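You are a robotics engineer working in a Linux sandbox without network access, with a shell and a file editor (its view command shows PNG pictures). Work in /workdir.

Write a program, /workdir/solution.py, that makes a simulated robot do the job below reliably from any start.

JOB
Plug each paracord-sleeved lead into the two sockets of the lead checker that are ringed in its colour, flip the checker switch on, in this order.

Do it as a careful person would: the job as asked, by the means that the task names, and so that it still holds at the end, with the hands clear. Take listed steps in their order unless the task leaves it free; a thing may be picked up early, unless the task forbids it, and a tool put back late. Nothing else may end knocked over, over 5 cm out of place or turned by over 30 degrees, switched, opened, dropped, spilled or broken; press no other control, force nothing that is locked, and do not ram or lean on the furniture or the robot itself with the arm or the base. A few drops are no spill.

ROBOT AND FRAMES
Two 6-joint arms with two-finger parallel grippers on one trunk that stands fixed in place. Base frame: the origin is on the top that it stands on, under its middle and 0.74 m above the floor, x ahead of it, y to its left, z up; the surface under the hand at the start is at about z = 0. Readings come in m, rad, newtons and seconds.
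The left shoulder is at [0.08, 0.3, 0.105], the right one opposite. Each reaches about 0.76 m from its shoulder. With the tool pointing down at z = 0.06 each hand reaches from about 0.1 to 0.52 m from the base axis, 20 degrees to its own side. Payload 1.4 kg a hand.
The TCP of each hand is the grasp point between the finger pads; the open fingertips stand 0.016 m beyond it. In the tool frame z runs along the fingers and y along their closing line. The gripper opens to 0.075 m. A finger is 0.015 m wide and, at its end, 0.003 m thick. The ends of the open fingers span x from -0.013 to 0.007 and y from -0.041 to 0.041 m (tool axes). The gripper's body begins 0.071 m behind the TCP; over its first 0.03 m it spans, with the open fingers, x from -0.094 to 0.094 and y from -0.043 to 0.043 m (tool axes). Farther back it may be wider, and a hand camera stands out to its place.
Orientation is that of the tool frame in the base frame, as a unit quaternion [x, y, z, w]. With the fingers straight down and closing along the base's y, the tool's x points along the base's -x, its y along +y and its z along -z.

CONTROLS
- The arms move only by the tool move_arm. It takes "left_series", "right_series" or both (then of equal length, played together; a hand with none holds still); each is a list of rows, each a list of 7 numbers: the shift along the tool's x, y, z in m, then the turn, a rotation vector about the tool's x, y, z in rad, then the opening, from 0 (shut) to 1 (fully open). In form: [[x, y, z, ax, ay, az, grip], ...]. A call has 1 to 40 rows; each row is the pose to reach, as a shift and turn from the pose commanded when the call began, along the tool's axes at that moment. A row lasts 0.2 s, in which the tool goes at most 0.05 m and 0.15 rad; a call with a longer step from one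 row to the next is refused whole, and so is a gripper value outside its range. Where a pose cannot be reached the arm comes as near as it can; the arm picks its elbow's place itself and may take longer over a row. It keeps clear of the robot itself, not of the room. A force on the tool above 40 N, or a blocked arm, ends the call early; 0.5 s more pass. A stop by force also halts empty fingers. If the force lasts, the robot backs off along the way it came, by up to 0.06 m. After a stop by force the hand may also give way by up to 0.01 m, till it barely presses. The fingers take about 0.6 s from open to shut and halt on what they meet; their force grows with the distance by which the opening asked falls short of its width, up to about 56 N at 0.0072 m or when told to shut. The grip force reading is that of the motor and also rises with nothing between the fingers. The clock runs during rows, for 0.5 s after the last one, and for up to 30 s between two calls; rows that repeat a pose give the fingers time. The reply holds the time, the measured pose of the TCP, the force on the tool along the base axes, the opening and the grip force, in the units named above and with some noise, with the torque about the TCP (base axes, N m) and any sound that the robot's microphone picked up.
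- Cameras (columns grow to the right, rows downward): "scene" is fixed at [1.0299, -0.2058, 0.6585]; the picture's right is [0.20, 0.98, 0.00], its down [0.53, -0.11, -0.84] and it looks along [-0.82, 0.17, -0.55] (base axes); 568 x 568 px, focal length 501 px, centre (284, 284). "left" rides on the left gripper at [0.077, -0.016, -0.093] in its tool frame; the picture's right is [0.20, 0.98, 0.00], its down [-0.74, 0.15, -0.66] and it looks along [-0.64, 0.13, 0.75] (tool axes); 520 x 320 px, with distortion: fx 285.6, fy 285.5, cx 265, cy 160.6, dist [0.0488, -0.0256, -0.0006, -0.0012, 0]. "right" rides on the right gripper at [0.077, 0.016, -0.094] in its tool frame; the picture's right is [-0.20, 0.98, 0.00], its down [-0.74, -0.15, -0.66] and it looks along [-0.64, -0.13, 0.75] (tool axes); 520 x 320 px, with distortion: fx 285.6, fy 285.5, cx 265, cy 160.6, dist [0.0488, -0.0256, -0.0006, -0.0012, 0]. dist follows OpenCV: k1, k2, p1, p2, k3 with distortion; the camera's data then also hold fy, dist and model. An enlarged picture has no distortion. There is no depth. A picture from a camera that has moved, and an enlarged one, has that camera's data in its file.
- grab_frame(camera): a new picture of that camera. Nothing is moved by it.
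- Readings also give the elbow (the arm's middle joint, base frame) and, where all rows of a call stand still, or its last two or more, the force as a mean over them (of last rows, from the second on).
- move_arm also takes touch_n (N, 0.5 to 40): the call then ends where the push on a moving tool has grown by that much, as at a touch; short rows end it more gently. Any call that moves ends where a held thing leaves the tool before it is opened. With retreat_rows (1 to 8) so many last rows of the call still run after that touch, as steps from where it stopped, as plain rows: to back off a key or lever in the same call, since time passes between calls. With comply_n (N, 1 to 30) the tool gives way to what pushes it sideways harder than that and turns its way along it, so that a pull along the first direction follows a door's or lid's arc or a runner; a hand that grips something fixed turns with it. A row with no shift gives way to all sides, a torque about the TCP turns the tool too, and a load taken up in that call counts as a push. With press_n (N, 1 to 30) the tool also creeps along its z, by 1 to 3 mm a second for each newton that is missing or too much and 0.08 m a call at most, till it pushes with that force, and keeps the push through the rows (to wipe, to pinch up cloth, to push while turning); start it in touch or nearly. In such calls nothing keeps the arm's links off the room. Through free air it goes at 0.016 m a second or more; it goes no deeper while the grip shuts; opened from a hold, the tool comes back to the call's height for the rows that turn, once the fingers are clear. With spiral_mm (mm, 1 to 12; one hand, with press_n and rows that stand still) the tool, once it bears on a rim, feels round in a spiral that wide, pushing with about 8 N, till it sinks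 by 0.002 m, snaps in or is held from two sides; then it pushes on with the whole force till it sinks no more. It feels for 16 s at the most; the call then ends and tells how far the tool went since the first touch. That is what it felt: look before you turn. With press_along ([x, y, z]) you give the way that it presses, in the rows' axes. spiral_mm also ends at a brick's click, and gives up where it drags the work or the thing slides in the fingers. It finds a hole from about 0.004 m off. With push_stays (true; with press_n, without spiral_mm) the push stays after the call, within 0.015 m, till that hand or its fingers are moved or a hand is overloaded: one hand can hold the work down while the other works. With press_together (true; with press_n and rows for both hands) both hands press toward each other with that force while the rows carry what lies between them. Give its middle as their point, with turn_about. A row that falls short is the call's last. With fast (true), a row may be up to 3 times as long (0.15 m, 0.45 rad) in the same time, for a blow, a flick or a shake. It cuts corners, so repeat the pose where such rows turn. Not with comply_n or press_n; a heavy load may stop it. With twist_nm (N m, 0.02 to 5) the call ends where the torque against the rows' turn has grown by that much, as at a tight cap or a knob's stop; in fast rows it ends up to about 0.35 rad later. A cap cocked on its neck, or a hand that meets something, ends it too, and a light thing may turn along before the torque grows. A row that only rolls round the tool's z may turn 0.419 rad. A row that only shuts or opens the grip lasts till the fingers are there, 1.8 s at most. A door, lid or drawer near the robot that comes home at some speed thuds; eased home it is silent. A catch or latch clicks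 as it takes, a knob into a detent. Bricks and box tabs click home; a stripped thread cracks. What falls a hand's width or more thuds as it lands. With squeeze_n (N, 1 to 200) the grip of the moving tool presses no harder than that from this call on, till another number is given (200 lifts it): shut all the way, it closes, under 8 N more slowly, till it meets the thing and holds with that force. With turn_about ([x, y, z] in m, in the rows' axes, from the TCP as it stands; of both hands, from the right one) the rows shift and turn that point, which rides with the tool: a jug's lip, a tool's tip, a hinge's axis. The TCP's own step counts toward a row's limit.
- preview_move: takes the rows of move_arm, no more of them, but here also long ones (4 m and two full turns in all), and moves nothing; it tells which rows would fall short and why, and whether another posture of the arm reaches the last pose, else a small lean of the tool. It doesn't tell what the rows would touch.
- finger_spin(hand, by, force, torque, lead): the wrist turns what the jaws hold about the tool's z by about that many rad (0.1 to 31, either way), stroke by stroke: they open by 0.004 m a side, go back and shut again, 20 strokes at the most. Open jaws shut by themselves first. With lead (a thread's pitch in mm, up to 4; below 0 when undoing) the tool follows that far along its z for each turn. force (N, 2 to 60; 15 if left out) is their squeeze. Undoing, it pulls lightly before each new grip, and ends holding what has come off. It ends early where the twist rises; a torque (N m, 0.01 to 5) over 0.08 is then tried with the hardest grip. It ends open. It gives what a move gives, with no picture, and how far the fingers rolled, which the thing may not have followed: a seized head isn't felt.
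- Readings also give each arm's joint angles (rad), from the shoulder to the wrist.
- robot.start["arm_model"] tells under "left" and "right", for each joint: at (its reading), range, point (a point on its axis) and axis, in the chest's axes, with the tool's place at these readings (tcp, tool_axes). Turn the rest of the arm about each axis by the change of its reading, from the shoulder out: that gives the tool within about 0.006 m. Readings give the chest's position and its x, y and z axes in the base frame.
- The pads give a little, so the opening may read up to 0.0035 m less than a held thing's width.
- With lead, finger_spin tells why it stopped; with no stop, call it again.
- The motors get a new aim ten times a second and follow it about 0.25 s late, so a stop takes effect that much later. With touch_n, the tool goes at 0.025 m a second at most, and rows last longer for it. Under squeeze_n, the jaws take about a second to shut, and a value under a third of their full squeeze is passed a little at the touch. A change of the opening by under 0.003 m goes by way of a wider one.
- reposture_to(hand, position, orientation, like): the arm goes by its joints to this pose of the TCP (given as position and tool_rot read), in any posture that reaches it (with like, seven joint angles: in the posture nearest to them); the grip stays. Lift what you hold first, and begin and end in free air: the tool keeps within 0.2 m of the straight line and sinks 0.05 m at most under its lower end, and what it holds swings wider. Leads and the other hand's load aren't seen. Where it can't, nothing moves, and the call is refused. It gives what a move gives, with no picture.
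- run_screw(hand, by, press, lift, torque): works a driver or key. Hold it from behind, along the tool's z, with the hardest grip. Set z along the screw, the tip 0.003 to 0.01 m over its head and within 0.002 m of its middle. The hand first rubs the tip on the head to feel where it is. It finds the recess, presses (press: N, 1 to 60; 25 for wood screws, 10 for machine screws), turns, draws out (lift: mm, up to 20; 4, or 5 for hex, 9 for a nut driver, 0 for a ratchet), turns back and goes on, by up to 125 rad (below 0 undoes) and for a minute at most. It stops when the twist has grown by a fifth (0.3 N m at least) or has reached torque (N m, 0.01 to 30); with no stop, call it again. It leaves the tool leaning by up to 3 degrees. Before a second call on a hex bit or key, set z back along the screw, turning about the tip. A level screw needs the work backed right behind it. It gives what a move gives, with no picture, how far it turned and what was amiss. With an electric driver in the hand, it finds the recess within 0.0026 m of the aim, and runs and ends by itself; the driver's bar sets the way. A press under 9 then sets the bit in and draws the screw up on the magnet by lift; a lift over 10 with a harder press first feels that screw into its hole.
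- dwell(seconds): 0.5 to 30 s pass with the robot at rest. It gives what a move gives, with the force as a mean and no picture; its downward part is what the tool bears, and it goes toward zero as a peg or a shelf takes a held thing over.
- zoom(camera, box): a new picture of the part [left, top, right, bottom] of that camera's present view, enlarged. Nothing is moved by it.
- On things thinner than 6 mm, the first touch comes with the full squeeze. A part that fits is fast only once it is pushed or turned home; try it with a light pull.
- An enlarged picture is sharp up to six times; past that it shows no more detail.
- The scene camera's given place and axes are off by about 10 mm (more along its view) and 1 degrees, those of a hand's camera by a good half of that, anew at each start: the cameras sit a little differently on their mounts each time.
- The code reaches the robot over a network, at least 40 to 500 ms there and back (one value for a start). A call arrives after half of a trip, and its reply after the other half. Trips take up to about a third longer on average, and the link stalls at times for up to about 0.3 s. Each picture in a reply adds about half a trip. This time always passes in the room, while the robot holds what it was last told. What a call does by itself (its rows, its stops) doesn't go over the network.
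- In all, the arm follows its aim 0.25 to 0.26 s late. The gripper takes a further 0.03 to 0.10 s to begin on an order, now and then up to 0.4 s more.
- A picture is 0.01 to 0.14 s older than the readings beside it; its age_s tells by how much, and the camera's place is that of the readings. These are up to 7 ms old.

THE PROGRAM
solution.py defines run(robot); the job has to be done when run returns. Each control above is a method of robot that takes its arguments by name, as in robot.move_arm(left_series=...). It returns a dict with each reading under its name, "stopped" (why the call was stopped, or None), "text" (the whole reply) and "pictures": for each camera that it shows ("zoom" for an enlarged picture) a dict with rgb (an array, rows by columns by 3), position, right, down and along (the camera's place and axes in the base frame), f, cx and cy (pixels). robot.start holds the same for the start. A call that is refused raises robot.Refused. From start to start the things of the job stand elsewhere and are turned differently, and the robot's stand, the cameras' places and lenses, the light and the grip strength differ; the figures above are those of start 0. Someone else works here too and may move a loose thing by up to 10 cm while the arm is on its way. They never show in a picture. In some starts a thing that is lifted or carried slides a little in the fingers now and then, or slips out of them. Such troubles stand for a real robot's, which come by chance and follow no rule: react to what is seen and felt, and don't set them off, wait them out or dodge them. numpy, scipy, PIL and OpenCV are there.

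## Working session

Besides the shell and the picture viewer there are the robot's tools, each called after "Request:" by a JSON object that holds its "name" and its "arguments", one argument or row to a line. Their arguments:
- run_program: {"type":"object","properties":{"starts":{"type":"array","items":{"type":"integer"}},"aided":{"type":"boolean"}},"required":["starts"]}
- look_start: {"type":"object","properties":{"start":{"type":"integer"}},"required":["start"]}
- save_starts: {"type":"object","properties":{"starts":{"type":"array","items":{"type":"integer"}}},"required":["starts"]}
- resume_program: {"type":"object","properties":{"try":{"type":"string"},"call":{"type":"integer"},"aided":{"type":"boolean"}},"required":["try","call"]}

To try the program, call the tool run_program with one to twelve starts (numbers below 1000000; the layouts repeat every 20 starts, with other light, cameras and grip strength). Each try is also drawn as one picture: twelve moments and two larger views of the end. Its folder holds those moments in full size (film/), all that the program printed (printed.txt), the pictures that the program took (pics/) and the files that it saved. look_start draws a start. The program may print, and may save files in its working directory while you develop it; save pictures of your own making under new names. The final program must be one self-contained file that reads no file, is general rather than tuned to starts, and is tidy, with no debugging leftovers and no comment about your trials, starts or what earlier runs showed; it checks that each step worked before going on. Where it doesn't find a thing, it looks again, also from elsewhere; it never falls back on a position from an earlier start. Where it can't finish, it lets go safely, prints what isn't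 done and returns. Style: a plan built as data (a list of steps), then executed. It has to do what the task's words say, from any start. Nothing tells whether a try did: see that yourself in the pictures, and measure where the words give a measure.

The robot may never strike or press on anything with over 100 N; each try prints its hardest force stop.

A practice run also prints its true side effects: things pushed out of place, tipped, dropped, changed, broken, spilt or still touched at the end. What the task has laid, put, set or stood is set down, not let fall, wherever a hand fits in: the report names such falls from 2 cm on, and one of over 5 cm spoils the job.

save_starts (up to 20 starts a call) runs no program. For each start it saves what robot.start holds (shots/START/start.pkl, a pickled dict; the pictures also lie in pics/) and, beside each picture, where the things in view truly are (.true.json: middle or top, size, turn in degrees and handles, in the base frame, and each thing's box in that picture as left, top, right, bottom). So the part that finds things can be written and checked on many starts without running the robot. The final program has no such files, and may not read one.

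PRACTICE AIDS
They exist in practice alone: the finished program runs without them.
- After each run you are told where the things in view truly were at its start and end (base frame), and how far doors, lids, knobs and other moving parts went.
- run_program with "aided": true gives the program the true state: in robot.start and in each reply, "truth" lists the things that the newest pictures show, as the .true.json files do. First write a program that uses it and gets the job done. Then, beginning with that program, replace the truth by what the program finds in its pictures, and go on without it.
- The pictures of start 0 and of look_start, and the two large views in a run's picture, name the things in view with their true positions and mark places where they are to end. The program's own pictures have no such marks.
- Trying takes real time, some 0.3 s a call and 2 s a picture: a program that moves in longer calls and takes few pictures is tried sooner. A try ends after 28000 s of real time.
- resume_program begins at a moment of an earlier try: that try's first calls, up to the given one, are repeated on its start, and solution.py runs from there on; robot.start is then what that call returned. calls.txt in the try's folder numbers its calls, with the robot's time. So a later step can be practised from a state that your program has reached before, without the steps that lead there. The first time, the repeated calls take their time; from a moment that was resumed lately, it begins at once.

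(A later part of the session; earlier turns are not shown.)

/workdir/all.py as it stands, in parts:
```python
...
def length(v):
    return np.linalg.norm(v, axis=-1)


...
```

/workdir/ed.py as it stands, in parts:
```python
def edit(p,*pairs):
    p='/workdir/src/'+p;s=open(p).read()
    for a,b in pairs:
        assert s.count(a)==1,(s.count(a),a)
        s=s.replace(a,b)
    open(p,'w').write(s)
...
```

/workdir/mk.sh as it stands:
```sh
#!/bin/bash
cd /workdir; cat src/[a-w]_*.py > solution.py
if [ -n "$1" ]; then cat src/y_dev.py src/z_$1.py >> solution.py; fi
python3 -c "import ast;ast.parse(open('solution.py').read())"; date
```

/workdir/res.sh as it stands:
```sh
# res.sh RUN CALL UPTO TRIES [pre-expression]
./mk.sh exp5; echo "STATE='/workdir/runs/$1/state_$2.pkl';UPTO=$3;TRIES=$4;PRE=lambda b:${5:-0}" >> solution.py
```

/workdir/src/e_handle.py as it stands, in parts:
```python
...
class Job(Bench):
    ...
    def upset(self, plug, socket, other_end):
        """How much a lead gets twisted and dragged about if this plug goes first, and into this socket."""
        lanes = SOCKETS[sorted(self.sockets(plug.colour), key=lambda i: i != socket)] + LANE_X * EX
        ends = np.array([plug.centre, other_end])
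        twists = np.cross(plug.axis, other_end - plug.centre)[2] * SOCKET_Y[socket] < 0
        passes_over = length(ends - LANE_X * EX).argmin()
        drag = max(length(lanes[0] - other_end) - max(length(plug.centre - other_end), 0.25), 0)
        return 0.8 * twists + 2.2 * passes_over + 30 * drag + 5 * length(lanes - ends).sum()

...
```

```bash
cd /workdir && cat src/a_base.py src/c_arm.py
```

```text
"""Plugs five leads into the lead checker and switches the checker on."""
import collections
import contextlib
import functools
import itertools
import math
import re

import cv2
import numpy as np
from scipy import ndimage
from scipy.optimize import least_squares
from scipy.spatial.transform import Rotation

SIDES = ("left", "right")
EX, EY, EZ = np.eye(3)
TOOL_DOWN = np.diag([-1.0, 1.0, -1.0])


# ---------------------------------------------------------------- geometry
# These functions take one vector, angle or pose, or a stack of them.

def length(v):
    return np.linalg.norm(v, axis=-1)


def unit(v):
    v = np.asarray(v, float)
    return v / length(v)[..., None]


def scaled(amounts, vector):
    return np.asarray(amounts, float)[..., None] * vector


def rot(vector):
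    return Rotation.from_rotvec(vector).as_matrix()


def rotvec(matrix):
    return Rotation.from_matrix(matrix).as_rotvec()


def rotated(matrix, vector):
    return (matrix @ np.asarray(vector, float)[..., None])[..., 0]


def heading(angle):
    return scaled(np.cos(angle), EX) + scaled(np.sin(angle), EY)


def bearing(vector):
    return np.arctan2(vector[..., 1], vector[..., 0])


def grid(*axes):
    """Every combination of the values, as one flat array for each axis."""
    return [axis.ravel() for axis in np.meshgrid(*axes, indexing="ij")]


def segment_gaps(points, start, end):
    way = end - start
    share = np.sum((points - start) * way, axis=-1) / (np.sum(way * way, axis=-1) + 1e-12)
    return length(points - start - scaled(np.clip(share, 0, 1), way))


def box_gaps(points, low, high):
    return length(points - np.clip(points, low, high))


def attitude(yaw=0.0, roll=0.0, pitch=0.0):
    """Fingers down with the camera toward -x, then pitched, rolled and yawed."""
    return rot(scaled(yaw, EZ)) @ rot(scaled(roll, EX)) @ rot(scaled(pitch, EY)) @ TOOL_DOWN


class Pose:
    """A rigid placement: rotation matrix R and position p."""

    def __init__(self, R, p):
        self.R, self.p = np.asarray(R, float), np.asarray(p, float)
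        if self.R.ndim != self.p.ndim + 1:
            stack = self.R.shape[:-2] or self.p.shape[:-1]
            self.R, self.p = self.R + np.zeros(stack + (3, 3)), self.p + np.zeros(stack + (3,))

    def __getitem__(self, index):
        return Pose(self.R[index], self.p[index])

    def __matmul__(self, other):
        return Pose(self.R @ other.R, rotated(self.R, other.p) + self.p)

    def __call__(self, points):
        turned = np.asarray(points, float) @ self.R.swapaxes(-1, -2)
        return turned + (self.p[..., None, :] if np.ndim(points) > 1 else self.p)

    def inverse(self):
        back = self.R.swapaxes(-1, -2)
        return Pose(back, -rotated(back, self.p))

    def shifted(self, by):
        return Pose(self.R, self.p + by)

    def turned(self, vector, about):
        turn = rot(vector)
        return Pose(turn @ self.R, about + rotated(turn, self.p - about))

    def nudged(self, six):
        """This pose shifted and turned a little along its own axes."""
        return self @ Pose(rot(six[3:]), six[:3])


class Kinematics:
    """One arm. Angles: base yaw, three pitches, side tilt, roll."""

    def __init__(self, model, chest):
        used = [i for i, axis in enumerate(model["axis"]) if np.any(axis)]
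        self.used = used
        self.zero = np.array([0, 0, 1, 1, 1, 0]) * math.pi / 2
        place, points, axes = Pose(np.eye(3), chest), [], []
        for i, zero in zip(used, self.zero):
            point, axis = np.array(model["point"][i]), unit(model["axis"][i])
            points.append(place(point))
            axes.append(place.R @ axis)
            turn = rot(axis * (zero - model["at"][i]))
            place = place @ Pose(turn, point - turn @ point)
        self.points, self.tcp = np.array(points), place(model["tcp"])
        self.axes = np.array([EZ, EY, EY, EY, EX, EZ])
        self.signs = np.sign(np.sum(self.axes * axes, axis=1))
        ends = (np.array(model["range"])[used] - self.zero[:, None]) * self.signs[:, None]
        self.low, self.high = ends.min(axis=1), ends.max(axis=1)
        self.base = self.points[0] * [1, 1, 0]
        self.wrist = np.array([*self.points[5, :2], self.points[4, 2]])

    def angles(self, reading):
        return (np.array(reading)[self.used] - self.zero) * self.signs

    def links(self, q):
        out = []
        for point, axis, angle in zip(self.points, self.axes, np.transpose(q)):
            turn = rot(scaled(angle, axis))
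            joint = Pose(turn, point - turn @ point)
            out.append(out[-1] @ joint if out else joint)
        return out

    def forward(self, q):
        return self.links(q)[-1] @ Pose(TOOL_DOWN, self.tcp)

    def solve(self, pose):
        """Joint angles for a tool pose; beyond the arm's length, those of the stretched arm."""
        hand = pose.R @ TOOL_DOWN
        wrist = pose.p + hand @ (self.wrist - self.tcp) - self.base
        yaw = bearing(wrist)
        local = rot(scaled(-yaw, EZ)) @ hand
        tilt = -np.arcsin(np.clip(local[..., 1, 2], -1, 1))
        pitch = np.arctan2(local[..., 0, 2], local[..., 2, 2])
        roll = np.arctan2(local[..., 1, 0], local[..., 1, 1])
        shoulder, elbow, knuckle = self.points[1:4] - self.base
        drop = knuckle[2] - self.wrist[2]
        out = length(wrist[..., :2]) + drop * np.sin(pitch) - shoulder[0]
        up = wrist[..., 2] + drop * np.cos(pitch) - shoulder[2]
        upper, fore = length(elbow - shoulder), length(knuckle - elbow)
        cosine = np.clip((out ** 2 + up ** 2 - upper ** 2 - fore ** 2) / (2 * upper * fore), -1, 1)
        bend = np.arccos(cosine)
        first = np.arctan2(out, up) - np.arctan2(fore * np.sin(bend), upper + fore * cosine)
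        second = bend - math.atan2(*(knuckle - elbow)[::2])
        return np.stack([yaw, first, second, pitch - first - second, tilt, roll], axis=-1)

    def jacobian(self, q):
        links = self.links(q)
        axes = np.array([link.R @ axis for link, axis in zip(links, self.axes)])
        levers = links[-1](self.tcp) - [link(point) for link, point in zip(links, self.points)]
        return np.hstack([np.cross(axes, levers), axes]).T

    def margin(self, q):
        """How far, in rad, the nearest joint is from its end, or the elbow from nearly stretched."""
        return np.minimum(np.minimum(q - self.low, self.high - q).min(axis=-1), q[..., 2] + 1.1)

    def weight_torques(self, q):
        """Rough torques of the arm's own weight about its joints."""
        links, p = self.links(q), self.points
        middles = [p[0], (p[1] + p[2]) / 2, (p[2] + p[3]) / 2, p[4], p[5], p[5] - [0.01, 0, 0.05]]
        middles = np.array([link(middle) for link, middle in zip(links, middles)])
        weights = np.array([0, 13.7, 9.8, 4.4, 3.9, 6.9])
        levers = [np.tensordot(weights[j:], middles[j:] - links[j](p[j]), 1) for j in range(6)]
        return np.stack([np.sum(np.cross(EZ, lever) * (link.R @ axis), axis=-1)
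                         for lever, link, axis in zip(levers, links, self.axes)], axis=-1)


# ---------------------------------------------------------------- an arm

FULL_OPENING = 0.075
FINGER_END = 0.016
FINGER_HALF = 0.007
FINGER_CORNER = np.array([0.0065, 0.0012, 0.0158])      # y counts from the pad outward
SNAG_FORCE = 9
STIFFNESS = np.array([300, 300, 300, 13, 12, 12])       # of the joints, N m per rad

# How an arm departs from its readings: usual value and spread of each term.
ERROR_TERMS = np.array(
    [(0, .03), (0, .03), (0, .003), (0, .006), (-.02, .007), (0, .03)]              # its stand
    + [(0, 1e-6), (.01, .012), (0, .008), (0, .04), (0, .035), (0, .035)]           # joint zeros
    + [(0, .005)] * 3 + [(0, .005)] * 3                                             # camera mount
    + [(.0006, .0004), (.0006, .0004), (.009, .004), (.008, .006)]                  # give per N m
    + [(.0018, .0005), (.002, .003)]                                                # play
    + [(0, .002), (0, .002)])                                                       # wrist offset


class Setback(Exception):
    """A step did not work out this time."""


def hand_balls(opening):
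    """The hand as balls (x, y, z, radius) in the tool frame: two wedge fingers, body and camera."""
    balls = []
    for rise in (0.0017, 0.006, 0.011, 0.018, 0.026, 0.036, 0.048, 0.062):
        radius = 0.0015 + 0.118 * rise
        front, rear = FINGER_HALF - radius, -FINGER_HALF - 1.2 * rise + 1.5 * radius
        for x in np.linspace(front, rear, 2 + int((front - rear) / (0.004 + 2 * radius))):
            balls += [(x, way * (opening / 2 + radius), FINGER_END - rise, radius) for way in (-1, 1)]
    balls += [(x, y, -0.08, 0.02) for x in (-0.012, -0.043, -0.076) for y in (-0.028, 0, 0.028)]
    return np.array(balls + [(-0.044, 0, -0.12, 0.04), (0.04, 0, -0.11, 0.018)])


class Arm:
    """Moves one arm in the world frame, and learns from its camera where it truly is."""

    def __init__(self, robot, side):
        start = robot.start
        self.robot, self.side = robot, side
        self.kin = Kinematics(start["arm_model"][side], start["chest position"])
        self.lens = Lens.of(start["pictures"][side])
        self.gain = white_balance(start["pictures"][side])
        self.origin = Pose(np.eye(3), np.zeros(3))
        self.errors = np.zeros(len(ERROR_TERMS))
        self.sightings, self.corners = [], None
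        self.q = self.kin.angles(start[f"{side}_joint angles"])
        self.play = np.zeros(6)
        self.read(start)
        self.mount = self.reading.inverse() @ self.lens.pose
        self.aim, self.opening = self.q, self.width
        self.held, self.sounds = None, set()

    # -- where it is

    def read(self, reply):
        self.joints = list(reply[f"{self.side}_joint angles"])
        q = self.kin.angles(self.joints)
        self.reading = Pose(self.kin.forward(q).R, reply[f"{self.side}_position"])
        finer = self.kin.solve(self.reading)
        q = finer if np.abs(finer - q).max() < 0.02 else q
        self.play = np.clip(self.play + (q - self.q) / 0.002, -1, 1)
        self.q = q
        self.width = reply[f"{self.side}_gripper_width"]
        self.force = self.origin.R @ reply.get(f"{self.side}_mean force", reply[f"{self.side}_ft_force"])

    def stand(self, errors):
        turn, base = rot(errors[3:6]), self.kin.points[0]
        return self.origin @ Pose(turn, errors[:3] + base - turn @ base)

    @staticmethod
    def bend(errors, torques, play):
        """True joint angles less the readings."""
        bend = errors[6:12] + torques * [0, *errors[18:22], 0] - play * np.array([errors[22], 4e-4, 2e-4, 2e-4, 4e-4, 4e-4])
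        bend[..., 4] += errors[23] * np.tanh(torques[..., 4] / 0.05)
        return bend

    @staticmethod
    def skew(errors, q):
        return errors[24] * heading(q[..., 0]) + errors[25] * heading(q[..., 0] + math.pi / 2)

    def tool_at(self, errors, q, torques, play):
        true = self.kin.forward(q + self.bend(errors, torques, play))
        return self.stand(errors) @ true.shifted(self.skew(errors, q))

    def pose_of(self, q, play=0):
        return self.tool_at(self.errors, q, self.kin.weight_torques(q), play)

    @property
    def pose(self):
        return self.pose_of(self.q, self.play)

    @property
    def camera(self):
        """The camera's pose in the tool frame."""
        return self.mount.nudged(self.errors[12:18])

    @property
    def base(self):
        return self.stand(self.errors)(self.kin.base)

    def angles_for(self, pose, rounds=2):
        """The joint readings at which the tool truly has this pose."""
        pose = self.stand(self.errors).inverse() @ pose
        q = self.kin.solve(pose) - self.errors[6:12]
        for _ in range(rounds):
            true = self.kin.solve(pose.shifted(-self.skew(self.errors, q)))
            q = true - self.bend(self.errors, self.kin.weight_torques(q), 0)
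        return q

    def balls(self, q, opening):
        """Middles and radii of balls that make up the hand, wrist and forearm in this posture."""
        hand = np.vstack([hand_balls(opening), [*(1.08 * self.camera.p), 0.02]])
        stand, p = self.stand(self.errors), self.kin.points
        links = self.kin.links(q + self.errors[6:12])
        forearm = (stand @ links[2])(p[3] - scaled(np.linspace(0, 0.22, 5), EX))
        wrist = (stand @ links[3])([p[4] + 0.03 * EX, self.kin.wrist])
        middles = np.concatenate([self.pose_of(q)(hand[:, :3]), forearm, wrist], axis=-2)
        return middles, np.concatenate([hand[:, 3], np.full(7, 0.045)])

    def ease(self, q):
        """How far a posture is from the joints' ends (rad) and the hand from its own arm (in 0.1 m)."""
        links = self.kin.links(q)
        tool = links[-1] @ Pose(TOOL_DOWN, self.kin.tcp)
        parts = np.array([tool(1.1 * self.mount.p), tool(-0.06 * EZ), tool.p])
        shoulder, elbow = links[1](self.kin.points[1]), links[1](self.kin.points[2])
        room = np.minimum(segment_gaps(parts, self.kin.base, shoulder) - 0.065, segment_gaps(parts, shoulder, elbow) - 0.055)
        return np.minimum(self.kin.margin(q), 10 * room.min(axis=0))

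    def leaned(self, pose, spare=0.04):
        """The pose with the fingers leaning outward by as much as is needed to reach it."""
        hinge = unit(np.cross(pose.p - self.base, EZ))
        for _ in range(14):
            q = self.angles_for(pose, rounds=1)
            lack = np.maximum(q[..., 3] - self.kin.high[3], -1.1 - q[..., 2]) + spare
            if lack.max() < 0.003:
                break
            pose = pose.turned(scaled(np.clip(0.45 * lack, 0, 0.12), hinge), pose.p)
        return pose

    # -- what it sees

    def look(self, point=None, radius=None):
        """A picture from the hand, enlarged to this radius round a point if one is given."""
        return photograph(self.robot, self.side, self.lens.at(self.pose @ self.camera), self.gain, point, radius)

    def look_at_fingers(self, point, radius):
        """A picture whose camera is placed in the tool frame."""
        return photograph(self.robot, self.side, self.lens.at(self.camera), self.gain, point, radius)

    def viewpoints(self, eyes, targets, random):
        """Postures with the camera at some of the eyes and the target in the free part of its picture."""
        above, between = random.uniform([[-0.55, -0.38, 1], [-0.1, -0.3, 1]], [[0.55, -0.28, 1], [0.1, 0.2, 1]],
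                                        (len(eyes), 2, 3)).swapaxes(0, 1)
        rays = unit(np.where(random.random((len(eyes), 1)) < 0.5, above, between))
        sights = unit(targets - eyes)
        hinges = np.cross(rays, sights)
        swing = rot(scaled(np.arctan2(length(hinges), np.sum(rays * sights, axis=1)), unit(hinges)))
        spin = rot(scaled(random.uniform(0, 2 * math.pi, len(eyes)), sights))
        poses = Pose(spin @ swing, eyes) @ self.camera.inverse()
        q = self.angles_for(poses, rounds=0)
        q = q[self.kin.margin(q) > 0.06]
        return q[self.ease(q) > 0.06] if len(q) else q

    def remember(self, view, marks, noise):
        """Keeps what marks (good to noise pixels each) tell about the camera's present pose."""
        errors = marks.errors(view)
        slopes = np.array([marks.errors(view.at(view.pose.nudged(step))) - errors for step in 1e-6 * np.eye(6)])
        basis, slopes = np.linalg.qr(np.vstack([slopes.T / 1e-6 / noise, np.zeros((6, 6))]))
        wobble = slopes * np.repeat([0.0003, 0.0008], 3)
        whiten = np.linalg.inv(np.linalg.cholesky(np.eye(6) + wobble @ wobble.T))
        back = view.pose.inverse()
        self.sightings.append((self.q, self.play, back.R, back.p, whiten @ slopes, whiten @ basis[:-6].T @ errors / noise))

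    def calibrate(self):
        """Fits the error terms to all sightings so far."""
        usual, spread = ERROR_TERMS.T
        q, play, turns, places, slopes, offsets = map(np.array, zip(*self.sightings))
        torques = self.kin.weight_torques(q)

        def cost(x, limit):
            errors = usual + x * spread
            camera = self.mount.nudged(errors[12:18])
            off = Pose(turns, places) @ self.tool_at(errors, q, torques, play) @ camera
            misfit = rotated(slopes, np.hstack([off.p, rotvec(off.R)])) + offsets
            parts = [x, limit * soften(misfit.ravel() / limit)]
            if self.corners is not None:
                lens, points, pixels = self.corners
                parts.append((lens.at(camera).project(points) - pixels).ravel() / 0.7)
            return np.concatenate(parts)

        def gradient(x, limit):
            return (np.array([cost(x + step, limit) for step in 0.02 * np.eye(len(x))]) - cost(x, limit)).T / 0.02

        x = (self.errors - usual) / spread
        for limit in (100, 2.5) if len(self.sightings) < 6 else (2.5,):
            x = least_squares(cost, x, gradient, args=(limit,), ftol=1e-3, max_nfev=12).x
        self.errors = usual + x * spread

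    # -- how it moves

    @property
    def grip(self):
        return float(np.clip(self.opening / FULL_OPENING, 0, 1))

    def command(self, rows):
        try:
            reply = self.robot.move_arm(**{f"{self.side}_series": [[*row, self.grip] for row in rows]})
        except self.robot.Refused as refusal:
            raise Setback(f"a move was refused ({refusal})") from refusal
        self.read(reply)
        self.sounds.update(re.findall("[a-z]+", str(reply.get("heard", ""))))
        trouble = reply["stopped"] or next((key for key in reply if "out of reach" in key), None)
        if trouble:
            self.aim = self.q
            raise Setback(f"the {self.side} arm stopped early ({trouble})")

    def send(self, angles):
        """Goes through these joint readings, a row each."""
        for first in range(0, len(angles), 40):
            part = angles[first:first + 40]
            steps = self.kin.forward(self.aim).inverse() @ self.kin.forward(part)
            self.command(np.hstack([steps.p, rotvec(steps.R)]).tolist())
            self.aim = part[-1]

    def anchor(self):
        """Commands the present aim outright: rows count from the commanded pose, which drifts over many calls."""
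        pose = self.kin.forward(self.aim)
        with contextlib.suppress(self.robot.Refused):
            self.read(self.robot.reposture_to(hand=self.side, position=pose.p.tolist(), like=self.joints,
                                              orientation=Rotation.from_matrix(pose.R).as_quat().tolist()))

    def set_opening(self, opening):
        self.opening = opening
        self.command([[0] * 6] * 4)

    def check_grip(self):
        held = self.held
        if self.width < 2 * held.radius - 0.004:
            self.held = None
            raise Setback(f"the {held.colour} plug is not between the fingers")

    def holds_cleanly(self):
        """Whether the fingers are on the held plug's barrel and on nothing else."""
        held = self.held
        return self.width < 2 * held.radius + 0.0002 and held.score > 0.3 and held.centre[2] < FINGER_END

    def track(self, goals, start=None):
        """Joint readings along straight lines through the goals, leaning where the wrist must."""
        angles = [(self.q if start is None else start)[None]]
        for goal in goals:
            first, last = angles[-1][-1], self.angles_for(goal)
            if self.kin.margin(last) < -0.02:
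                raise Setback("a pose is out of reach")
            here = self.pose_of(first)
            count = int(max(length(goal.p - here.p) / 0.01, np.abs(last - first).max() / 0.08)) + 2
            shares = np.arange(1, count) / count
            if np.abs(last - first).max() > 0.5:
                turns = self.pose_of(first + scaled(shares, last - first)).R
            else:
                turns = rot(scaled(shares, rotvec(goal.R @ here.R.T))) @ here.R
            between = self.leaned(Pose(turns, here.p + scaled(shares, goal.p - here.p)), spare=0.005)
            angles.append(np.clip(np.vstack([self.angles_for(between), last]), self.kin.low, self.kin.high))
        return np.concatenate(angles)

    def paced(self, angles, stride):
        """Resamples a joint path into rows of at most stride metres, easing in and out."""
        angles = np.vstack([self.aim, angles])
        poses = self.kin.forward(angles)
        steps = poses[:-1].inverse() @ poses[1:]
        efforts = np.max([length(steps.p) / stride, length(rotvec(steps.R)) / 0.12,
                          np.abs(np.diff(angles, axis=0)).max(axis=1) / 0.16], axis=0)
        marks = np.concatenate([[0], np.cumsum(efforts + 1e-6)])
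        rows = np.cumsum([0.5] + [1] * int(marks[-1]) + [0.5])
        return np.array([np.interp(rows / rows[-1] * marks[-1], marks, joint) for joint in angles.T]).T

    def follow(self, angles, stride):
        rows = self.paced(angles, stride)
        self.send(np.vstack([rows, rows[-1]]))

    def glide(self, *goals, stride=0.03):
        self.follow(self.track(goals), stride)

    def haul(self, *goals):
        """Moves in short stages, and goes back a little where the load snags."""
        rows = np.vstack([self.aim, self.paced(self.track(goals), 0.02)])
        for done in range(1, len(rows), 2):
            self.send(rows[done:done + 2])
            if self.held is not None:
                self.check_grip()
            if length(self.force) > SNAG_FORCE:
                self.send(rows[max(done - 3, 0):done + 1][::-1])
                raise Setback(f"the {self.side} hand's load snagged")

    # -- how it pushes

    def strains(self, q, force):
        """How far the motors, and the links beyond them, give when the tool exerts a force."""
        torques = force @ self.stand(self.errors).R @ self.kin.jacobian(q + self.errors[6:12])[:3]
        return torques / STIFFNESS, torques * [0, *self.errors[18:22], 0]

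    def braced(self, pose, force):
        """The aim with which the tool has this pose while it exerts this force."""
        q = self.angles_for(pose)
        return q + sum(self.strains(q, force))

    def press(self, pose, force, through=()):
        """Aims so that the tool keeps the pose against this force, slowly by way of other poses if given."""
        aim = np.clip(self.braced(pose, force), self.kin.low + 0.003, self.kin.high - 0.003)
        if through:
            self.follow(np.vstack([self.track(through), aim]), 0.004)
        else:
            self.follow(aim[None], 0.012)

    def pressing(self, way):
        """The force that the tool exerts this way, judged by how far the joints trail, and its pose under it."""
        motors, links = self.strains(self.q, way)
        force = (self.aim - self.q) @ motors / (motors @ motors)
        return force, self.pose_of(self.q - force * links, self.play)


def photograph(robot, camera, lens, gain, point=None, radius=None):
    """An undistorted picture from a camera at lens, of all that it sees or of a point's surroundings."""
    half, middle = lens.size / 2, lens.size / 2
    if point is not None:
        share = radius * lens.f / max(lens.depth(point), 0.02) / half.min()
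        half = half * np.clip(share, 1 / 6, 1)
        middle = np.clip(lens.project(point) + 0.5, half, lens.size - half)
    box = [int(round(edge)) for edge in (*(middle - half), *(middle + half))]
    view = View(robot.zoom(camera=camera, box=box)["pictures"]["zoom"], gain)
    view.pose = lens.pose
    return view


def finger_corners(width):
    return np.array([FINGER_CORNER * [1, way, 1] + way * width / 2 * EY for way in (-1, 1)])


def find_finger_corners(views, lens, points):
    """The fingers' front corners in pictures that differ only in their background."""
    light = np.percentile([view.value / np.percentile(view.value, 70) for view in views], 70, axis=0)
    light = cv2.resize(light, None, fx=3, fy=3, interpolation=cv2.INTER_CUBIC)
    dark = cv2.morphologyEx((light < 0.62).astype(np.uint8), cv2.MORPH_OPEN, np.ones((5, 5)))
    _, labels, stats, _ = cv2.connectedComponentsWithStats(dark)
    large = stats[:, cv2.CC_STAT_AREA] > 0.005 * dark.size
    pixels = (np.argwhere(large[labels] & (dark > 0))[:, ::-1] - 1) / 3
    corners = []
    for point in points:
        expected = lens.project(point)
        way = unit(expected - lens.project(point - [0.005, 0, 0.01]))
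        near = pixels[length(pixels - expected) < 0.025 * lens.f / lens.depth(point)]
        if len(near) < 50:
            return None
        ahead = near @ way
        corners.append(near[ahead > ahead.max() - 2].mean(axis=0) + way)
    shifts = np.array(corners) - lens.project(points)
    return np.array(corners) if length(shifts[0] - shifts[1]) < 0.16 * length(corners[0] - corners[1]) else None


def plug_in_hand(view, guess, width):
    """Where a plug sits between the fingers, which hide a part of it; it may have slid since the guess."""
    def shown(points):
        sights = view.pose.p - points
        behind = FINGER_HALF + 0.001 - points[:, 0]
        leaving = points[:, 1] + sights[:, 1] * behind / sights[:, 0]
        return (behind < 0) | (np.maximum(np.abs(points[:, 1]), np.abs(leaving)) < width / 2 - 0.0005)

    def fit(shift, doubt):
        return fit_plug(view, guess.nudged(np.array([shift, 0, 0, 0, 0])), doubt, shown=shown)

    stayed = fit(0, [0.002, 0.0005, 0.0003, 0.003, 0.006])
    if stayed.score > 0.55:
        return stayed
    slid = max((fit(shift, [0.003, 0.0005, 0.001, 0.003, 0.1]) for shift in (-0.007, 0, 0.007)), key=lambda plug: plug.score)
    return slid if slid.score > stayed.score + 0.15 else stayed
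```

```bash
cd /workdir && sh res.sh 019_start406 276 5 6 "setattr(b,'drags',collections.Counter())"; ls runs | tail -20
```

```text
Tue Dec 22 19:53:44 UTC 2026
016_start301
016_start302
016_start305
016_start307
016_start308
016_start309
016_start310
016_start312
016_start313
016_start315
016_start322
017_start307
018_start309
019_start404
019_start406
019_start411
019_start414
019_start417
019_start419
020_start406
```

Request:
{"name": "resume_program", "arguments": {
  "try": "019_start406",
  "call": 276
}}

```text
start 406: the program ran to its end; ended at 698 s after 238 calls; force stops 0; side effects: none; picture: runs/021_start406/film.png
truly, at the start (base frame, m): yellow lead middle [0.527, 0.129, 0.003]; yellow plug middle [0.397, 0.116, 0.008], turned 86.0 degrees; yellow plug middle [0.4, 0.16, 0.008], turned 86.0 degrees; teal lead middle [0.391, 0.304, 0.003]; teal plug middle [0.269, 0.289, 0.006], turned 87.0 degrees; teal plug middle [0.271, 0.332, 0.006], turned 87.0 degrees; red lead middle [0.304, -0.363, 0.003]; red plug middle [0.186, -0.419, 0.008], turned 106.0 degrees; red plug middle [0.174, -0.377, 0.008], turned 106.0 degrees; purple lead middle [0.579, -0.031, 0.002]; purple plug middle [0.516, -0.146, 0.007], turned 141.0 degrees; purple plug middle [0.482, -0.118, 0.007], turned 141.0 degrees; green lead middle [0.434, -0.238, 0.003]; green plug middle [0.311, -0.248, 0.006], turned 105.0 degrees; checker switch middle [0.225, -0.013, 0.079], slid to 0.0 (shut 0.0, open 0.018); middle gear middle [0.265, 0.585, 0.011], turned 90.0 degrees
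truly, at the end (base frame, m): yellow lead middle [0.527, 0.129, 0.003]; yellow plug middle [0.397, 0.116, 0.008], turned 86.0 degrees; yellow plug middle [0.4, 0.16, 0.008], turned 86.0 degrees; teal lead middle [0.391, 0.304, 0.003]; teal plug middle [0.269, 0.289, 0.006], turned 87.0 degrees; teal plug middle [0.271, 0.332, 0.006], turned 87.0 degrees; red lead middle [0.304, -0.363, 0.003]; red plug middle [0.186, -0.419, 0.008], turned 106.0 degrees; red plug middle [0.174, -0.377, 0.008], turned 106.0 degrees; purple lead middle [0.381, -0.053, 0.016]; purple plug middle [0.255, -0.103, 0.034], turned 90.0 degrees; purple plug middle [0.255, -0.003, 0.034], turned 90.0 degrees; green lead middle [0.369, 0.004, 0.022]; green plug middle [0.263, 0.069, 0.034], turned 90.0 degrees; green plug middle [0.263, -0.067, 0.034], turned 91.0 degrees; checker switch middle [0.225, -0.013, 0.079], slid to 0.0 (shut 0.0, open 0.018)
truly, parts that move: checker switch slides from 0 (shut) to 18 (open) mm: 0 at the start, 0 to 0 on the way, 0 at the end
['red', 'yellow', 'teal']
```

```bash
cd /workdir && cat runs/021_start406/log.txt | grep -v feel | cut -c1-260
```

```text
0-4 t0 survey() -> None occ [] seated 3 knob 22.5
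SAVED cal at call 4
4-4 t0 next_lead() -> green
4-4 t0 find_loose(green) -> (<green c[ 26.8 -43.7   6. ] yaw -155.9 up -0.3 s0.79>)
4-4 t0 choose((<green c[ 26.8 -43.7   6. ] yaw -155.9 up -0.3 s0.79>)) -> None
  [14] {'heard': 'pop'}
16-17 t433 check_hold(R) -> None <green c[ 2.1  0.1 11. ] yaw -0.0 up -0.0 s0.37> w 10.7
30-30 t446 laying_pose(R) -> P[ 202.  -339.4   18. ]
34-37 t459 let_go(R) -> None
30-37 t459 put_down(R) -> None
4-37 t459 start_over(4) -> None
37-37 t459 free_hands() -> None
37-47 t466 survey() -> None occ [] seated 2 knob 22.5
SAVED 47 at call 47
47-47 t466 next_lead() -> green
47-47 t466 find_loose(green) -> (<green c[ 200.4 -342.9    6. ] yaw -112.0 up 2.8 s1.00>, <green c[129.2 -52.5   6. ] yaw 141.1 up -0.3 s0.65>)
47-47 t466 choose((<green c[ 200.4 -342.9    6. ] yaw -112.0 up 2.8 s1.00>, <green c[129.2 -52.5   6. ] yaw 141.1 up -0.3 s0.65>)) -> (R, <green c[ 200.4 -342.9    6. ] yaw -112.0 up 2.8 s1.00>, (0, 0, 0, 0.002), 4)
48-49 t474 spot_plug(R, <green c[ 200.4 -342.9    6. ] yaw -112.0 up 2.8 s1.00>, 0.05) -> (<green c[ 200.9 -343.3    6. ] yaw -115.6 up 0.0 s0.92>, view)
50-51 t475 spot_plug(R, <green c[ 200.9 -343.3    6. ] yaw -115.6 up 0.0 s0.92>, 0.034) -> (<green c[ 200.9 -343.5    6. ] yaw -115.5 up 0.0 s0.89>, view)
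47-51 t475 approach(R, <green c[ 200.4 -342.9    6. ] yaw -112.0 up 2.8 s1.00>, (0, 0, 0, 0.002), 4) -> (<green c[ 200.9 -343.5    6. ] yaw -115.5 up 0.0 s0.89>, (0, 0, 0, 0.002))
54-55 t481 check_hold(R) -> None <green c[ 1.1 -0.  13.3] yaw -0.0 up 0.2 s0.71> w 10.5
51-55 t481 pick(R, <green c[ 200.9 -343.5    6. ] yaw -115.5 up 0.0 s0.89>, (0, 0, 0, 0.002)) -> None
66-67 t492 check_hold(R) -> None <green c[ 1.  -0.1 13.3] yaw -0.0 up 0.1 s0.69> w 10.6
  [79] {'heard': 'snap'}
82-85 t517 let_go(R) -> None
73-85 t517 seat(R, 4, f, f) -> None
67-85 t517 insert(R, 4, 0) -> None
55-85 t517 deliver(R, 4) -> None
85-85 t517 free_hands() -> None
85-94 t523 survey() -> None occ [] seated 3 knob 22.5
SAVED 94 at call 94
94-94 t523 next_lead() -> green
94-94 t523 find_loose(green) -> (<green c[ 69.2 -20.1   6. ] yaw -9.3 up -0.1 s0.57>)
94-94 t523 choose((<green c[ 69.2 -20.1   6. ] yaw -9.3 up -0.1 s0.57>)) -> (L, <green c[ 69.2 -20.1   6. ] yaw -9.3 up -0.1 s0.57>, (3.14, 0, 0, 0.008), 7)
95-97 spot_plug(L, <green c[ 69.2 -20.1   6. ] yaw -9.3 up -0.1 s0.57>, 0.05) SETBACK the green plug is not to be seen where it was
94-97 approach(L, <green c[ 69.2 -20.1   6. ] yaw -9.3 up -0.1 s0.57>, (3.14, 0, 0, 0.008), 7) SETBACK the green plug is not to be seen where it was
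97-97 t528 free_hands() -> None
97-106 t536 survey() -> None occ [] seated 3 knob 22.5
SAVED 106 at call 106
106-106 t536 next_lead() -> green
106-106 t536 find_loose(green) -> (<green c[ 27.8 -24.3   6. ] yaw -162.6 up -0.4 s0.56>)
106-106 t536 choose((<green c[ 27.8 -24.3   6. ] yaw -162.6 up -0.4 s0.56>)) -> None
  [115] {'heard': 'pop'}
117-118 t555 check_hold(R) -> None <green c[ 0.   0.2 11.2] yaw -0.0 up -0.1 s0.53> w 10.6
131-131 t568 laying_pose(R) -> P[ 200.1 -340.2   18.2]
135-138 t581 let_go(R) -> None
131-138 t581 put_down(R) -> None
106-138 t581 start_over(4) -> None
138-138 t581 free_hands() -> None
138-148 t588 survey() -> None occ [] seated 2 knob 22.5
SAVED 148 at call 148
148-148 t588 next_lead() -> green
148-148 t588 find_loose(green) -> (<green c[ 163.8 -311.9    6. ] yaw -132.6 up -0.3 s0.92>, <green c[126.8 -49.7   6. ] yaw 138.5 up -0.2 s0.75>)
148-148 t588 choose((<green c[ 163.8 -311.9    6. ] yaw -132.6 up -0.3 s0.92>, <green c[126.8 -49.7   6. ] yaw 138.5 up -0.2 s0.75>)) -> (R, <green c[126.8 -49.7   6. ] yaw 138.5 up -0.2 s0.75>, (0, 0, 0, -0.003), 4)
149-150 t595 spot_plug(R, <green c[126.8 -49.7   6. ] yaw 138.5 up -0.2 s0.75>, 0.05) -> (<green c[130.8 -52.3   7.5] yaw 142.6 up -8.4 s0.89>, view)
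151-152 t597 spot_plug(R, <green c[130.8 -52.3   7.5] yaw 142.6 up -8.4 s0.89>, 0.034) -> (<green c[130.9 -52.8   8. ] yaw 142.3 up -7.1 s0.92>, view)
148-152 t597 approach(R, <green c[126.8 -49.7   6. ] yaw 138.5 up -0.2 s0.75>, (0, 0, 0, -0.003), 4) -> (<green c[130.9 -52.8   8. ] yaw 142.3 up -7.1 s0.92>, (0, 0, 0, 0.002))
155-156 t603 check_hold(R) -> None <green c[ 2.2  0.  13. ] yaw -0.0 up 7.3 s0.79> w 10.9
152-156 t603 pick(R, <green c[130.9 -52.8   8. ] yaw 142.3 up -7.1 s0.92>, (0, 0, 0, 0.002)) -> None
162-163 t608 check_hold(R) -> None <green c[ 2.2  0.1 13.1] yaw 0.0 up 7.4 s0.64> w 10.9
  [175] {'heard': 'snap'}
178-181 t634 let_go(R) -> None
169-181 t634 seat(R, 4, f, f) -> None
163-181 t634 insert(R, 4, 0) -> None
156-181 t634 deliver(R, 4) -> None
181-181 t634 free_hands() -> None
181-190 t640 survey() -> None occ [] seated 3 knob 22.5
SAVED 190 at call 190
190-190 t640 next_lead() -> green
190-190 t640 find_loose(green) -> (<green c[ 166.1 -243.6    6. ] yaw -106.8 up -2.2 s0.99>)
190-190 t640 choose((<green c[ 166.1 -243.6    6. ] yaw -106.8 up -2.2 s0.99>)) -> (R, <green c[ 166.1 -243.6    6. ] yaw -106.8 up -2.2 s0.99>, (0, 0, 0, 0.002), 7)
191-192 t645 spot_plug(R, <green c[ 166.1 -243.6    6. ] yaw -106.8 up -2.2 s0.99>, 0.05) -> (<green c[ 166.9 -244.     6. ] yaw -104.5 up 0.0 s0.91>, view)
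193-194 t647 spot_plug(R, <green c[ 166.9 -244.     6. ] yaw -104.5 up 0.0 s0.91>, 0.034) -> (<green c[ 167.3 -243.2    6. ] yaw -104.3 up 0.0 s0.92>, view)
190-194 t647 approach(R, <green c[ 166.1 -243.6    6. ] yaw -106.8 up -2.2 s0.99>, (0, 0, 0, 0.002), 7) -> (<green c[ 167.3 -243.2    6. ] yaw -104.3 up 0.0 s0.92>, (0, 0, 0, 0.002))
197-198 t652 check_hold(R) -> None <green c[ 1.5 -0.  11.2] yaw -0.0 up 0.0 s0.68> w 10.7
194-198 t652 pick(R, <green c[ 167.3 -243.2    6. ] yaw -104.3 up 0.0 s0.92>, (0, 0, 0, 0.002)) -> None
210-211 t664 check_hold(R) -> None <green c[ 1.4 -0.1 11.4] yaw -0.1 up -0.1 s0.62> w 10.7
  [223] {'heard': 'snap'}
226-229 t690 let_go(R) -> None
217-229 t690 seat(R, 7, f, f) -> None
211-229 t690 insert(R, 7, 0) -> None
198-229 t690 deliver(R, 7) -> None
229-229 t690 free_hands() -> None
229-238 t698 survey() -> None occ [] seated 4 knob 22.5
SAVED 238 at call 238
real 269.6041600704193 cpu 16.99835805
```

View /workdir/runs/021_start406/film.png

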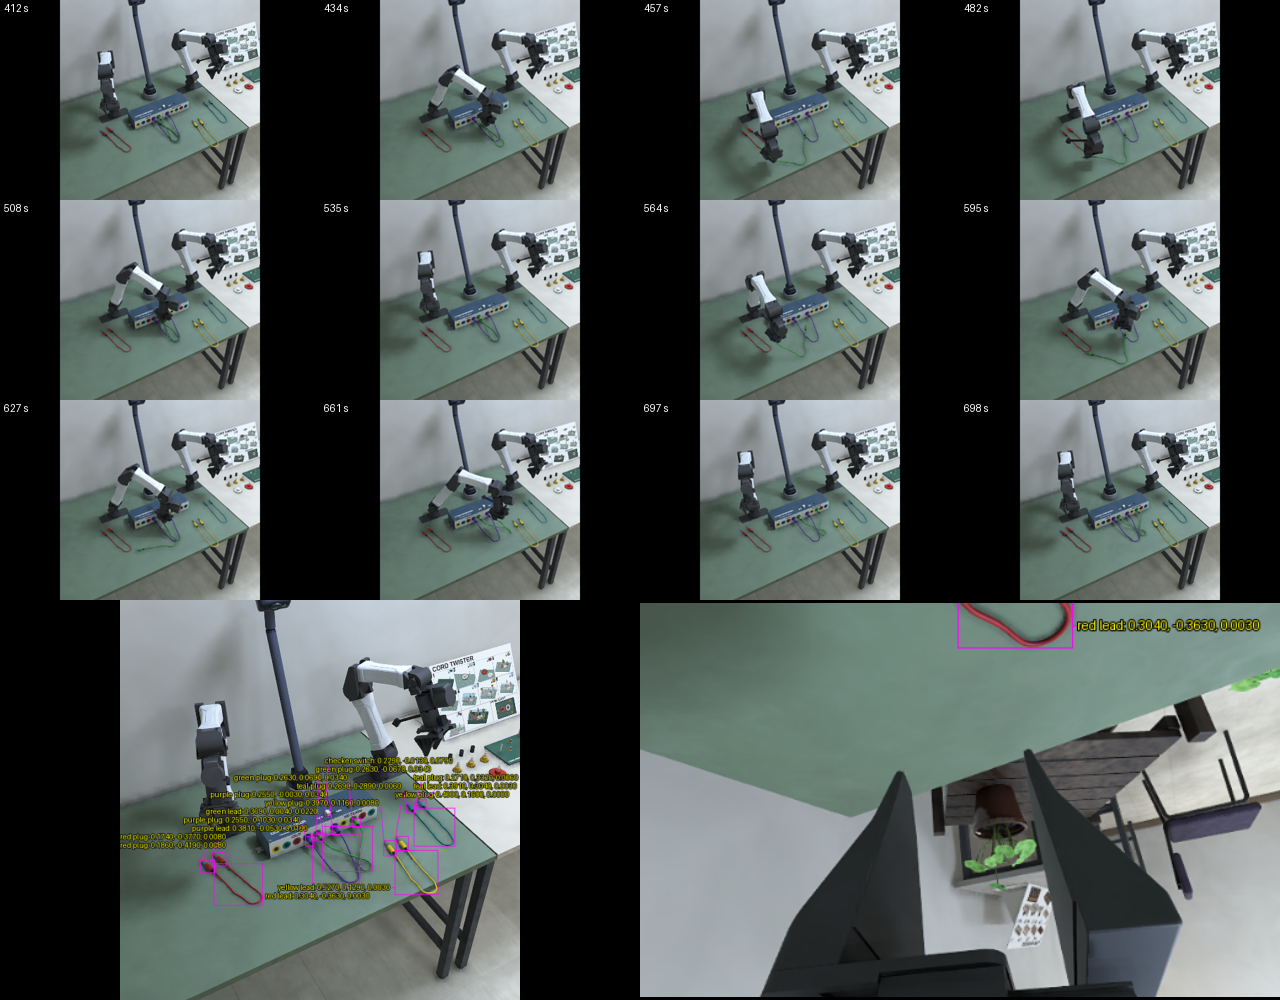

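```bash
cd /workdir && cat ed.py && python3 - <<'E'
from ed import *
edit('src/e_handle.py',("return 0.8 * twists + 2.2 * passes_over + 30 * drag + 5 * length(lanes - ends).sum()",
"return 0.8 * twists + 2.2 * (1 + self.drags[plug.colour]) * passes_over + 30 * drag + 5 * length(lanes - ends).sum()"))
E
grep -v feel runs/019_start419/log.txt | cut -c1-200 | awk 'NR>0' | grep -n "SAVED\|DROP\|SETBACK\|survey" | sed -n 1,80p
```

```text
def edit(p,*pairs):
    p='/workdir/src/'+p;s=open(p).read()
    for a,b in pairs:
        assert s.count(a)==1,(s.count(a),a)
        s=s.replace(a,b)
    open(p,'w').write(s)
def swap(p,name,new):
    """replace a whole def by name"""
    import ast
    p='/workdir/src/'+p;s=open(p).read();L=s.split('\n')
    n=[x for x in ast.walk(ast.parse(s)) if isinstance(x,ast.FunctionDef) and x.name==name];assert len(n)==1,(name,len(n))
    L[n[0].lineno-1:n[0].end_lineno]=new.strip('\n').split('\n');open(p,'w').write('\n'.join(L))
3:7-11 t6 survey() -> None occ [] seated 0 knob 22.3
6:37-45 t86 survey() -> None occ [] seated 0 knob 22.3
9:72-80 t176 survey() -> None occ [] seated 0 knob 22.3
10:SAVED cal at call 80
26:118-127 t236 survey() -> None occ [] seated 1 knob 22.3
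27:SAVED 127 at call 127
43:165-174 t295 survey() -> None occ [] seated 2 knob 22.3
44:SAVED 174 at call 174
60:210-219 t351 survey() -> None occ [] seated 3 knob 22.3
61:SAVED 219 at call 219
70:DROP 237 <green c[100.3 -44.   89.4] yaw -162.6 up -4.1 s0.80>
71:227-239 deliver(R, 7) SETBACK the green plug is not between the fingers
74:242-250 t388 survey() -> None occ [] seated 3 knob 22.3
75:SAVED 250 at call 250
80:250-258 drag(R, <green c[ 77.5 -29.2   6. ] yaw -172.5 up -0.0 s1.00>, [ 45.  -77.9   0. ]) SETBACK the right hand's load snagged
83:261-271 t416 survey() -> None occ [] seated 3 knob 22.3
84:SAVED 271 at call 271
89:271-279 drag(L, <green c[ 84.1 -27.9   6. ] yaw -172.5 up -0.0 s1.00>, [15.6 88.6  0. ]) SETBACK the left hand's load snagged
92:282-292 t445 survey() -> None occ [] seated 3 knob 22.3
93:SAVED 292 at call 292
98:292-300 drag(R, <green c[ 98.2 -21.6   6. ] yaw -172.5 up -0.0 s1.00>, [15.6 88.6  0. ]) SETBACK the right hand's load snagged
101:303-313 t473 survey() -> None occ [] seated 3 knob 22.3
102:SAVED 313 at call 313
107:313-321 drag(L, <green c[ 80.4 -19.2   6. ] yaw -172.5 up -0.0 s1.00>, [15.6 88.6  0. ]) SETBACK the left hand's load snagged
110:324-334 t503 survey() -> None occ [] seated 3 knob 22.3
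111:SAVED 334 at call 334
116:334-342 drag(L, <green c[ 91.2 -14.7   6. ] yaw -172.5 up -0.0 s1.00>, [15.6 88.6  0. ]) SETBACK the left hand's load snagged
119:345-355 t532 survey() -> None occ [] seated 3 knob 22.3
120:SAVED 355 at call 355
125:355-363 drag(L, <green c[ 90.1 -14.    6. ] yaw -172.5 up -0.0 s1.00>, [15.6 88.6  0. ]) SETBACK the left hand's load snagged
128:366-376 t562 survey() -> None occ [] seated 3 knob 22.3
129:SAVED 376 at call 376
134:376-384 drag(L, <green c[ 92.3 -13.1   6. ] yaw -172.5 up -0.0 s1.00>, [15.6 88.6  0. ]) SETBACK the left hand's load snagged
137:387-397 t591 survey() -> None occ [] seated 3 knob 22.3
138:SAVED 397 at call 397
143:397-405 drag(L, <green c[112.7  -6.5   6. ] yaw -172.5 up -0.0 s1.00>, [15.6 88.6  0. ]) SETBACK the left hand's load snagged
146:408-418 t620 survey() -> None occ [4] seated 2 knob 22.3
147:SAVED 418 at call 418
150:422-449 seat(L, 4, f) SETBACK the green plug did not snap home
151:418-449 press_home(4) SETBACK the green plug did not snap home
156:461-471 t692 survey() -> None occ [] seated 2 knob 22.3
157:SAVED 471 at call 471
173:503-512 t747 survey() -> None occ [] seated 3 knob 22.3
174:SAVED 512 at call 512
191:547-556 t801 survey() -> None occ [] seated 4 knob 22.3
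192:SAVED 556 at call 556
201:DROP 571 <red c[ 100.9 -109.1   89. ] yaw -176.5 up 0.2 s0.72>
202:564-573 deliver(R, 2) SETBACK the red plug is not between the fingers
205:576-584 t838 survey() -> None occ [] seated 4 knob 22.3
206:SAVED 584 at call 584
222:622-631 t903 survey() -> None occ [] seated 5 knob 22.3
223:SAVED 631 at call 631
239:674-683 t969 survey() -> None occ [] seated 6 knob 22.3
240:SAVED 683 at call 683
256:720-729 t1026 survey() -> None occ [] seated 7 knob 22.3
257:SAVED 729 at call 729
273:776-786 t1101 survey() -> None occ [] seated 8 knob 22.3
274:SAVED 786 at call 786
290:820-829 t1153 survey() -> None occ [] seated 9 knob 22.3
291:SAVED 829 at call 829
307:870-879 t1216 survey() -> None occ [] seated 10 knob 22.3
308:SAVED 879 at call 879
312:883-891 t1234 survey() -> None occ [] seated 10 knob 40.3
313:SAVED 891 at call 891Traceback (most recent call last):
  File "<stdin>", line 2, in <module>
  File "/workdir/ed.py", line 2, in edit
    p='/workdir/src/'+p;s=open(p).read()
                          ~~~~^^^
FileNotFoundError: [Errno 2] No such file or directory: '/workdir/src/src/e_handle.py'
```

```bash
cd /workdir && python3 - <<'E'
from ed import *
edit('e_handle.py',("return 0.8 * twists + 2.2 * passes_over + 30 * drag + 5 * length(lanes - ends).sum()",
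"return 0.8 * twists + 2.2 * (1 + self.drags[plug.colour]) * passes_over + 30 * drag + 5 * length(lanes - ends).sum()"))
E
grep -n "passes_over" src/e_handle.py; sh res.sh 019_start419 418 5 6 "setattr(b,'drags',collections.Counter())"
```

```text
144:        passes_over = length(ends - LANE_X * EX).argmin()
146:        return 0.8 * twists + 2.2 * (1 + self.drags[plug.colour]) * passes_over + 30 * drag + 5 * length(lanes - ends).sum()
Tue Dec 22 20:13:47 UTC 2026
```

Request:
{"name": "resume_program", "arguments": {
  "try": "019_start419",
  "call": 418
}}

```text
start 419: the program ran to its end; ended at 841 s after 170 calls; force stops 0; side effects: none; picture: runs/022_start419/film.png
truly, at the start (base frame, m): yellow lead middle [0.467, 0.23, 0.003]; yellow plug middle [0.346, 0.18, 0.008], turned 102.0 degrees; yellow plug middle [0.337, 0.223, 0.008], turned 102.0 degrees; teal lead middle [0.31, 0.318, 0.003]; teal plug middle [0.222, 0.232, 0.006], turned 124.0 degrees; red lead middle [0.371, -0.361, 0.005]; purple lead middle [0.444, -0.079, 0.003]; purple plug middle [0.422, -0.208, 0.008], turned 161.0 degrees; purple plug middle [0.381, -0.193, 0.008], turned 161.0 degrees; green lead middle [0.401, -0.303, 0.005]; green plug middle [0.285, -0.331, 0.006], turned 94.0 degrees; checker switch middle [0.225, -0.013, 0.079], slid to 0.0 (shut 0.0, open 0.018); middle gear middle [0.265, 0.585, 0.011], turned 90.0 degrees; small gear middle [0.18, 0.568, 0.021], turned 90.0 degrees; spacer sleeve middle [0.11, 0.59, 0.013], turned 90.0 degrees
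truly, at the end (base frame, m): yellow lead middle [0.467, 0.23, 0.003]; yellow plug middle [0.346, 0.18, 0.008], turned 102.0 degrees; yellow plug middle [0.337, 0.223, 0.008], turned 102.0 degrees; teal lead middle [0.31, 0.318, 0.003]; teal plug middle [0.222, 0.232, 0.006], turned 124.0 degrees; teal plug middle [0.197, 0.269, 0.006], turned 124.0 degrees; red lead middle [0.433, -0.108, 0.008]; red plug middle [0.399, -0.235, 0.008], turned 157.0 degrees; red plug middle [0.374, -0.223, 0.008], turned 159.0 degrees; purple lead middle [0.381, -0.048, 0.016]; purple plug middle [0.255, -0.103, 0.034], turned 90.0 degrees; purple plug middle [0.255, -0.003, 0.034], turned 90.0 degrees; green lead middle [0.378, -0.001, 0.021]; green plug middle [0.263, -0.067, 0.034], turned 90.0 degrees; green plug middle [0.263, 0.069, 0.034], turned 89.0 degrees; checker switch middle [0.225, -0.013, 0.079], slid to 0.0 (shut 0.0, open 0.018)
truly, parts that move: checker switch slides from 0 (shut) to 18 (open) mm: 0 at the start, 0 to 0 on the way, 0 at the end
['red', 'yellow', 'teal']
```

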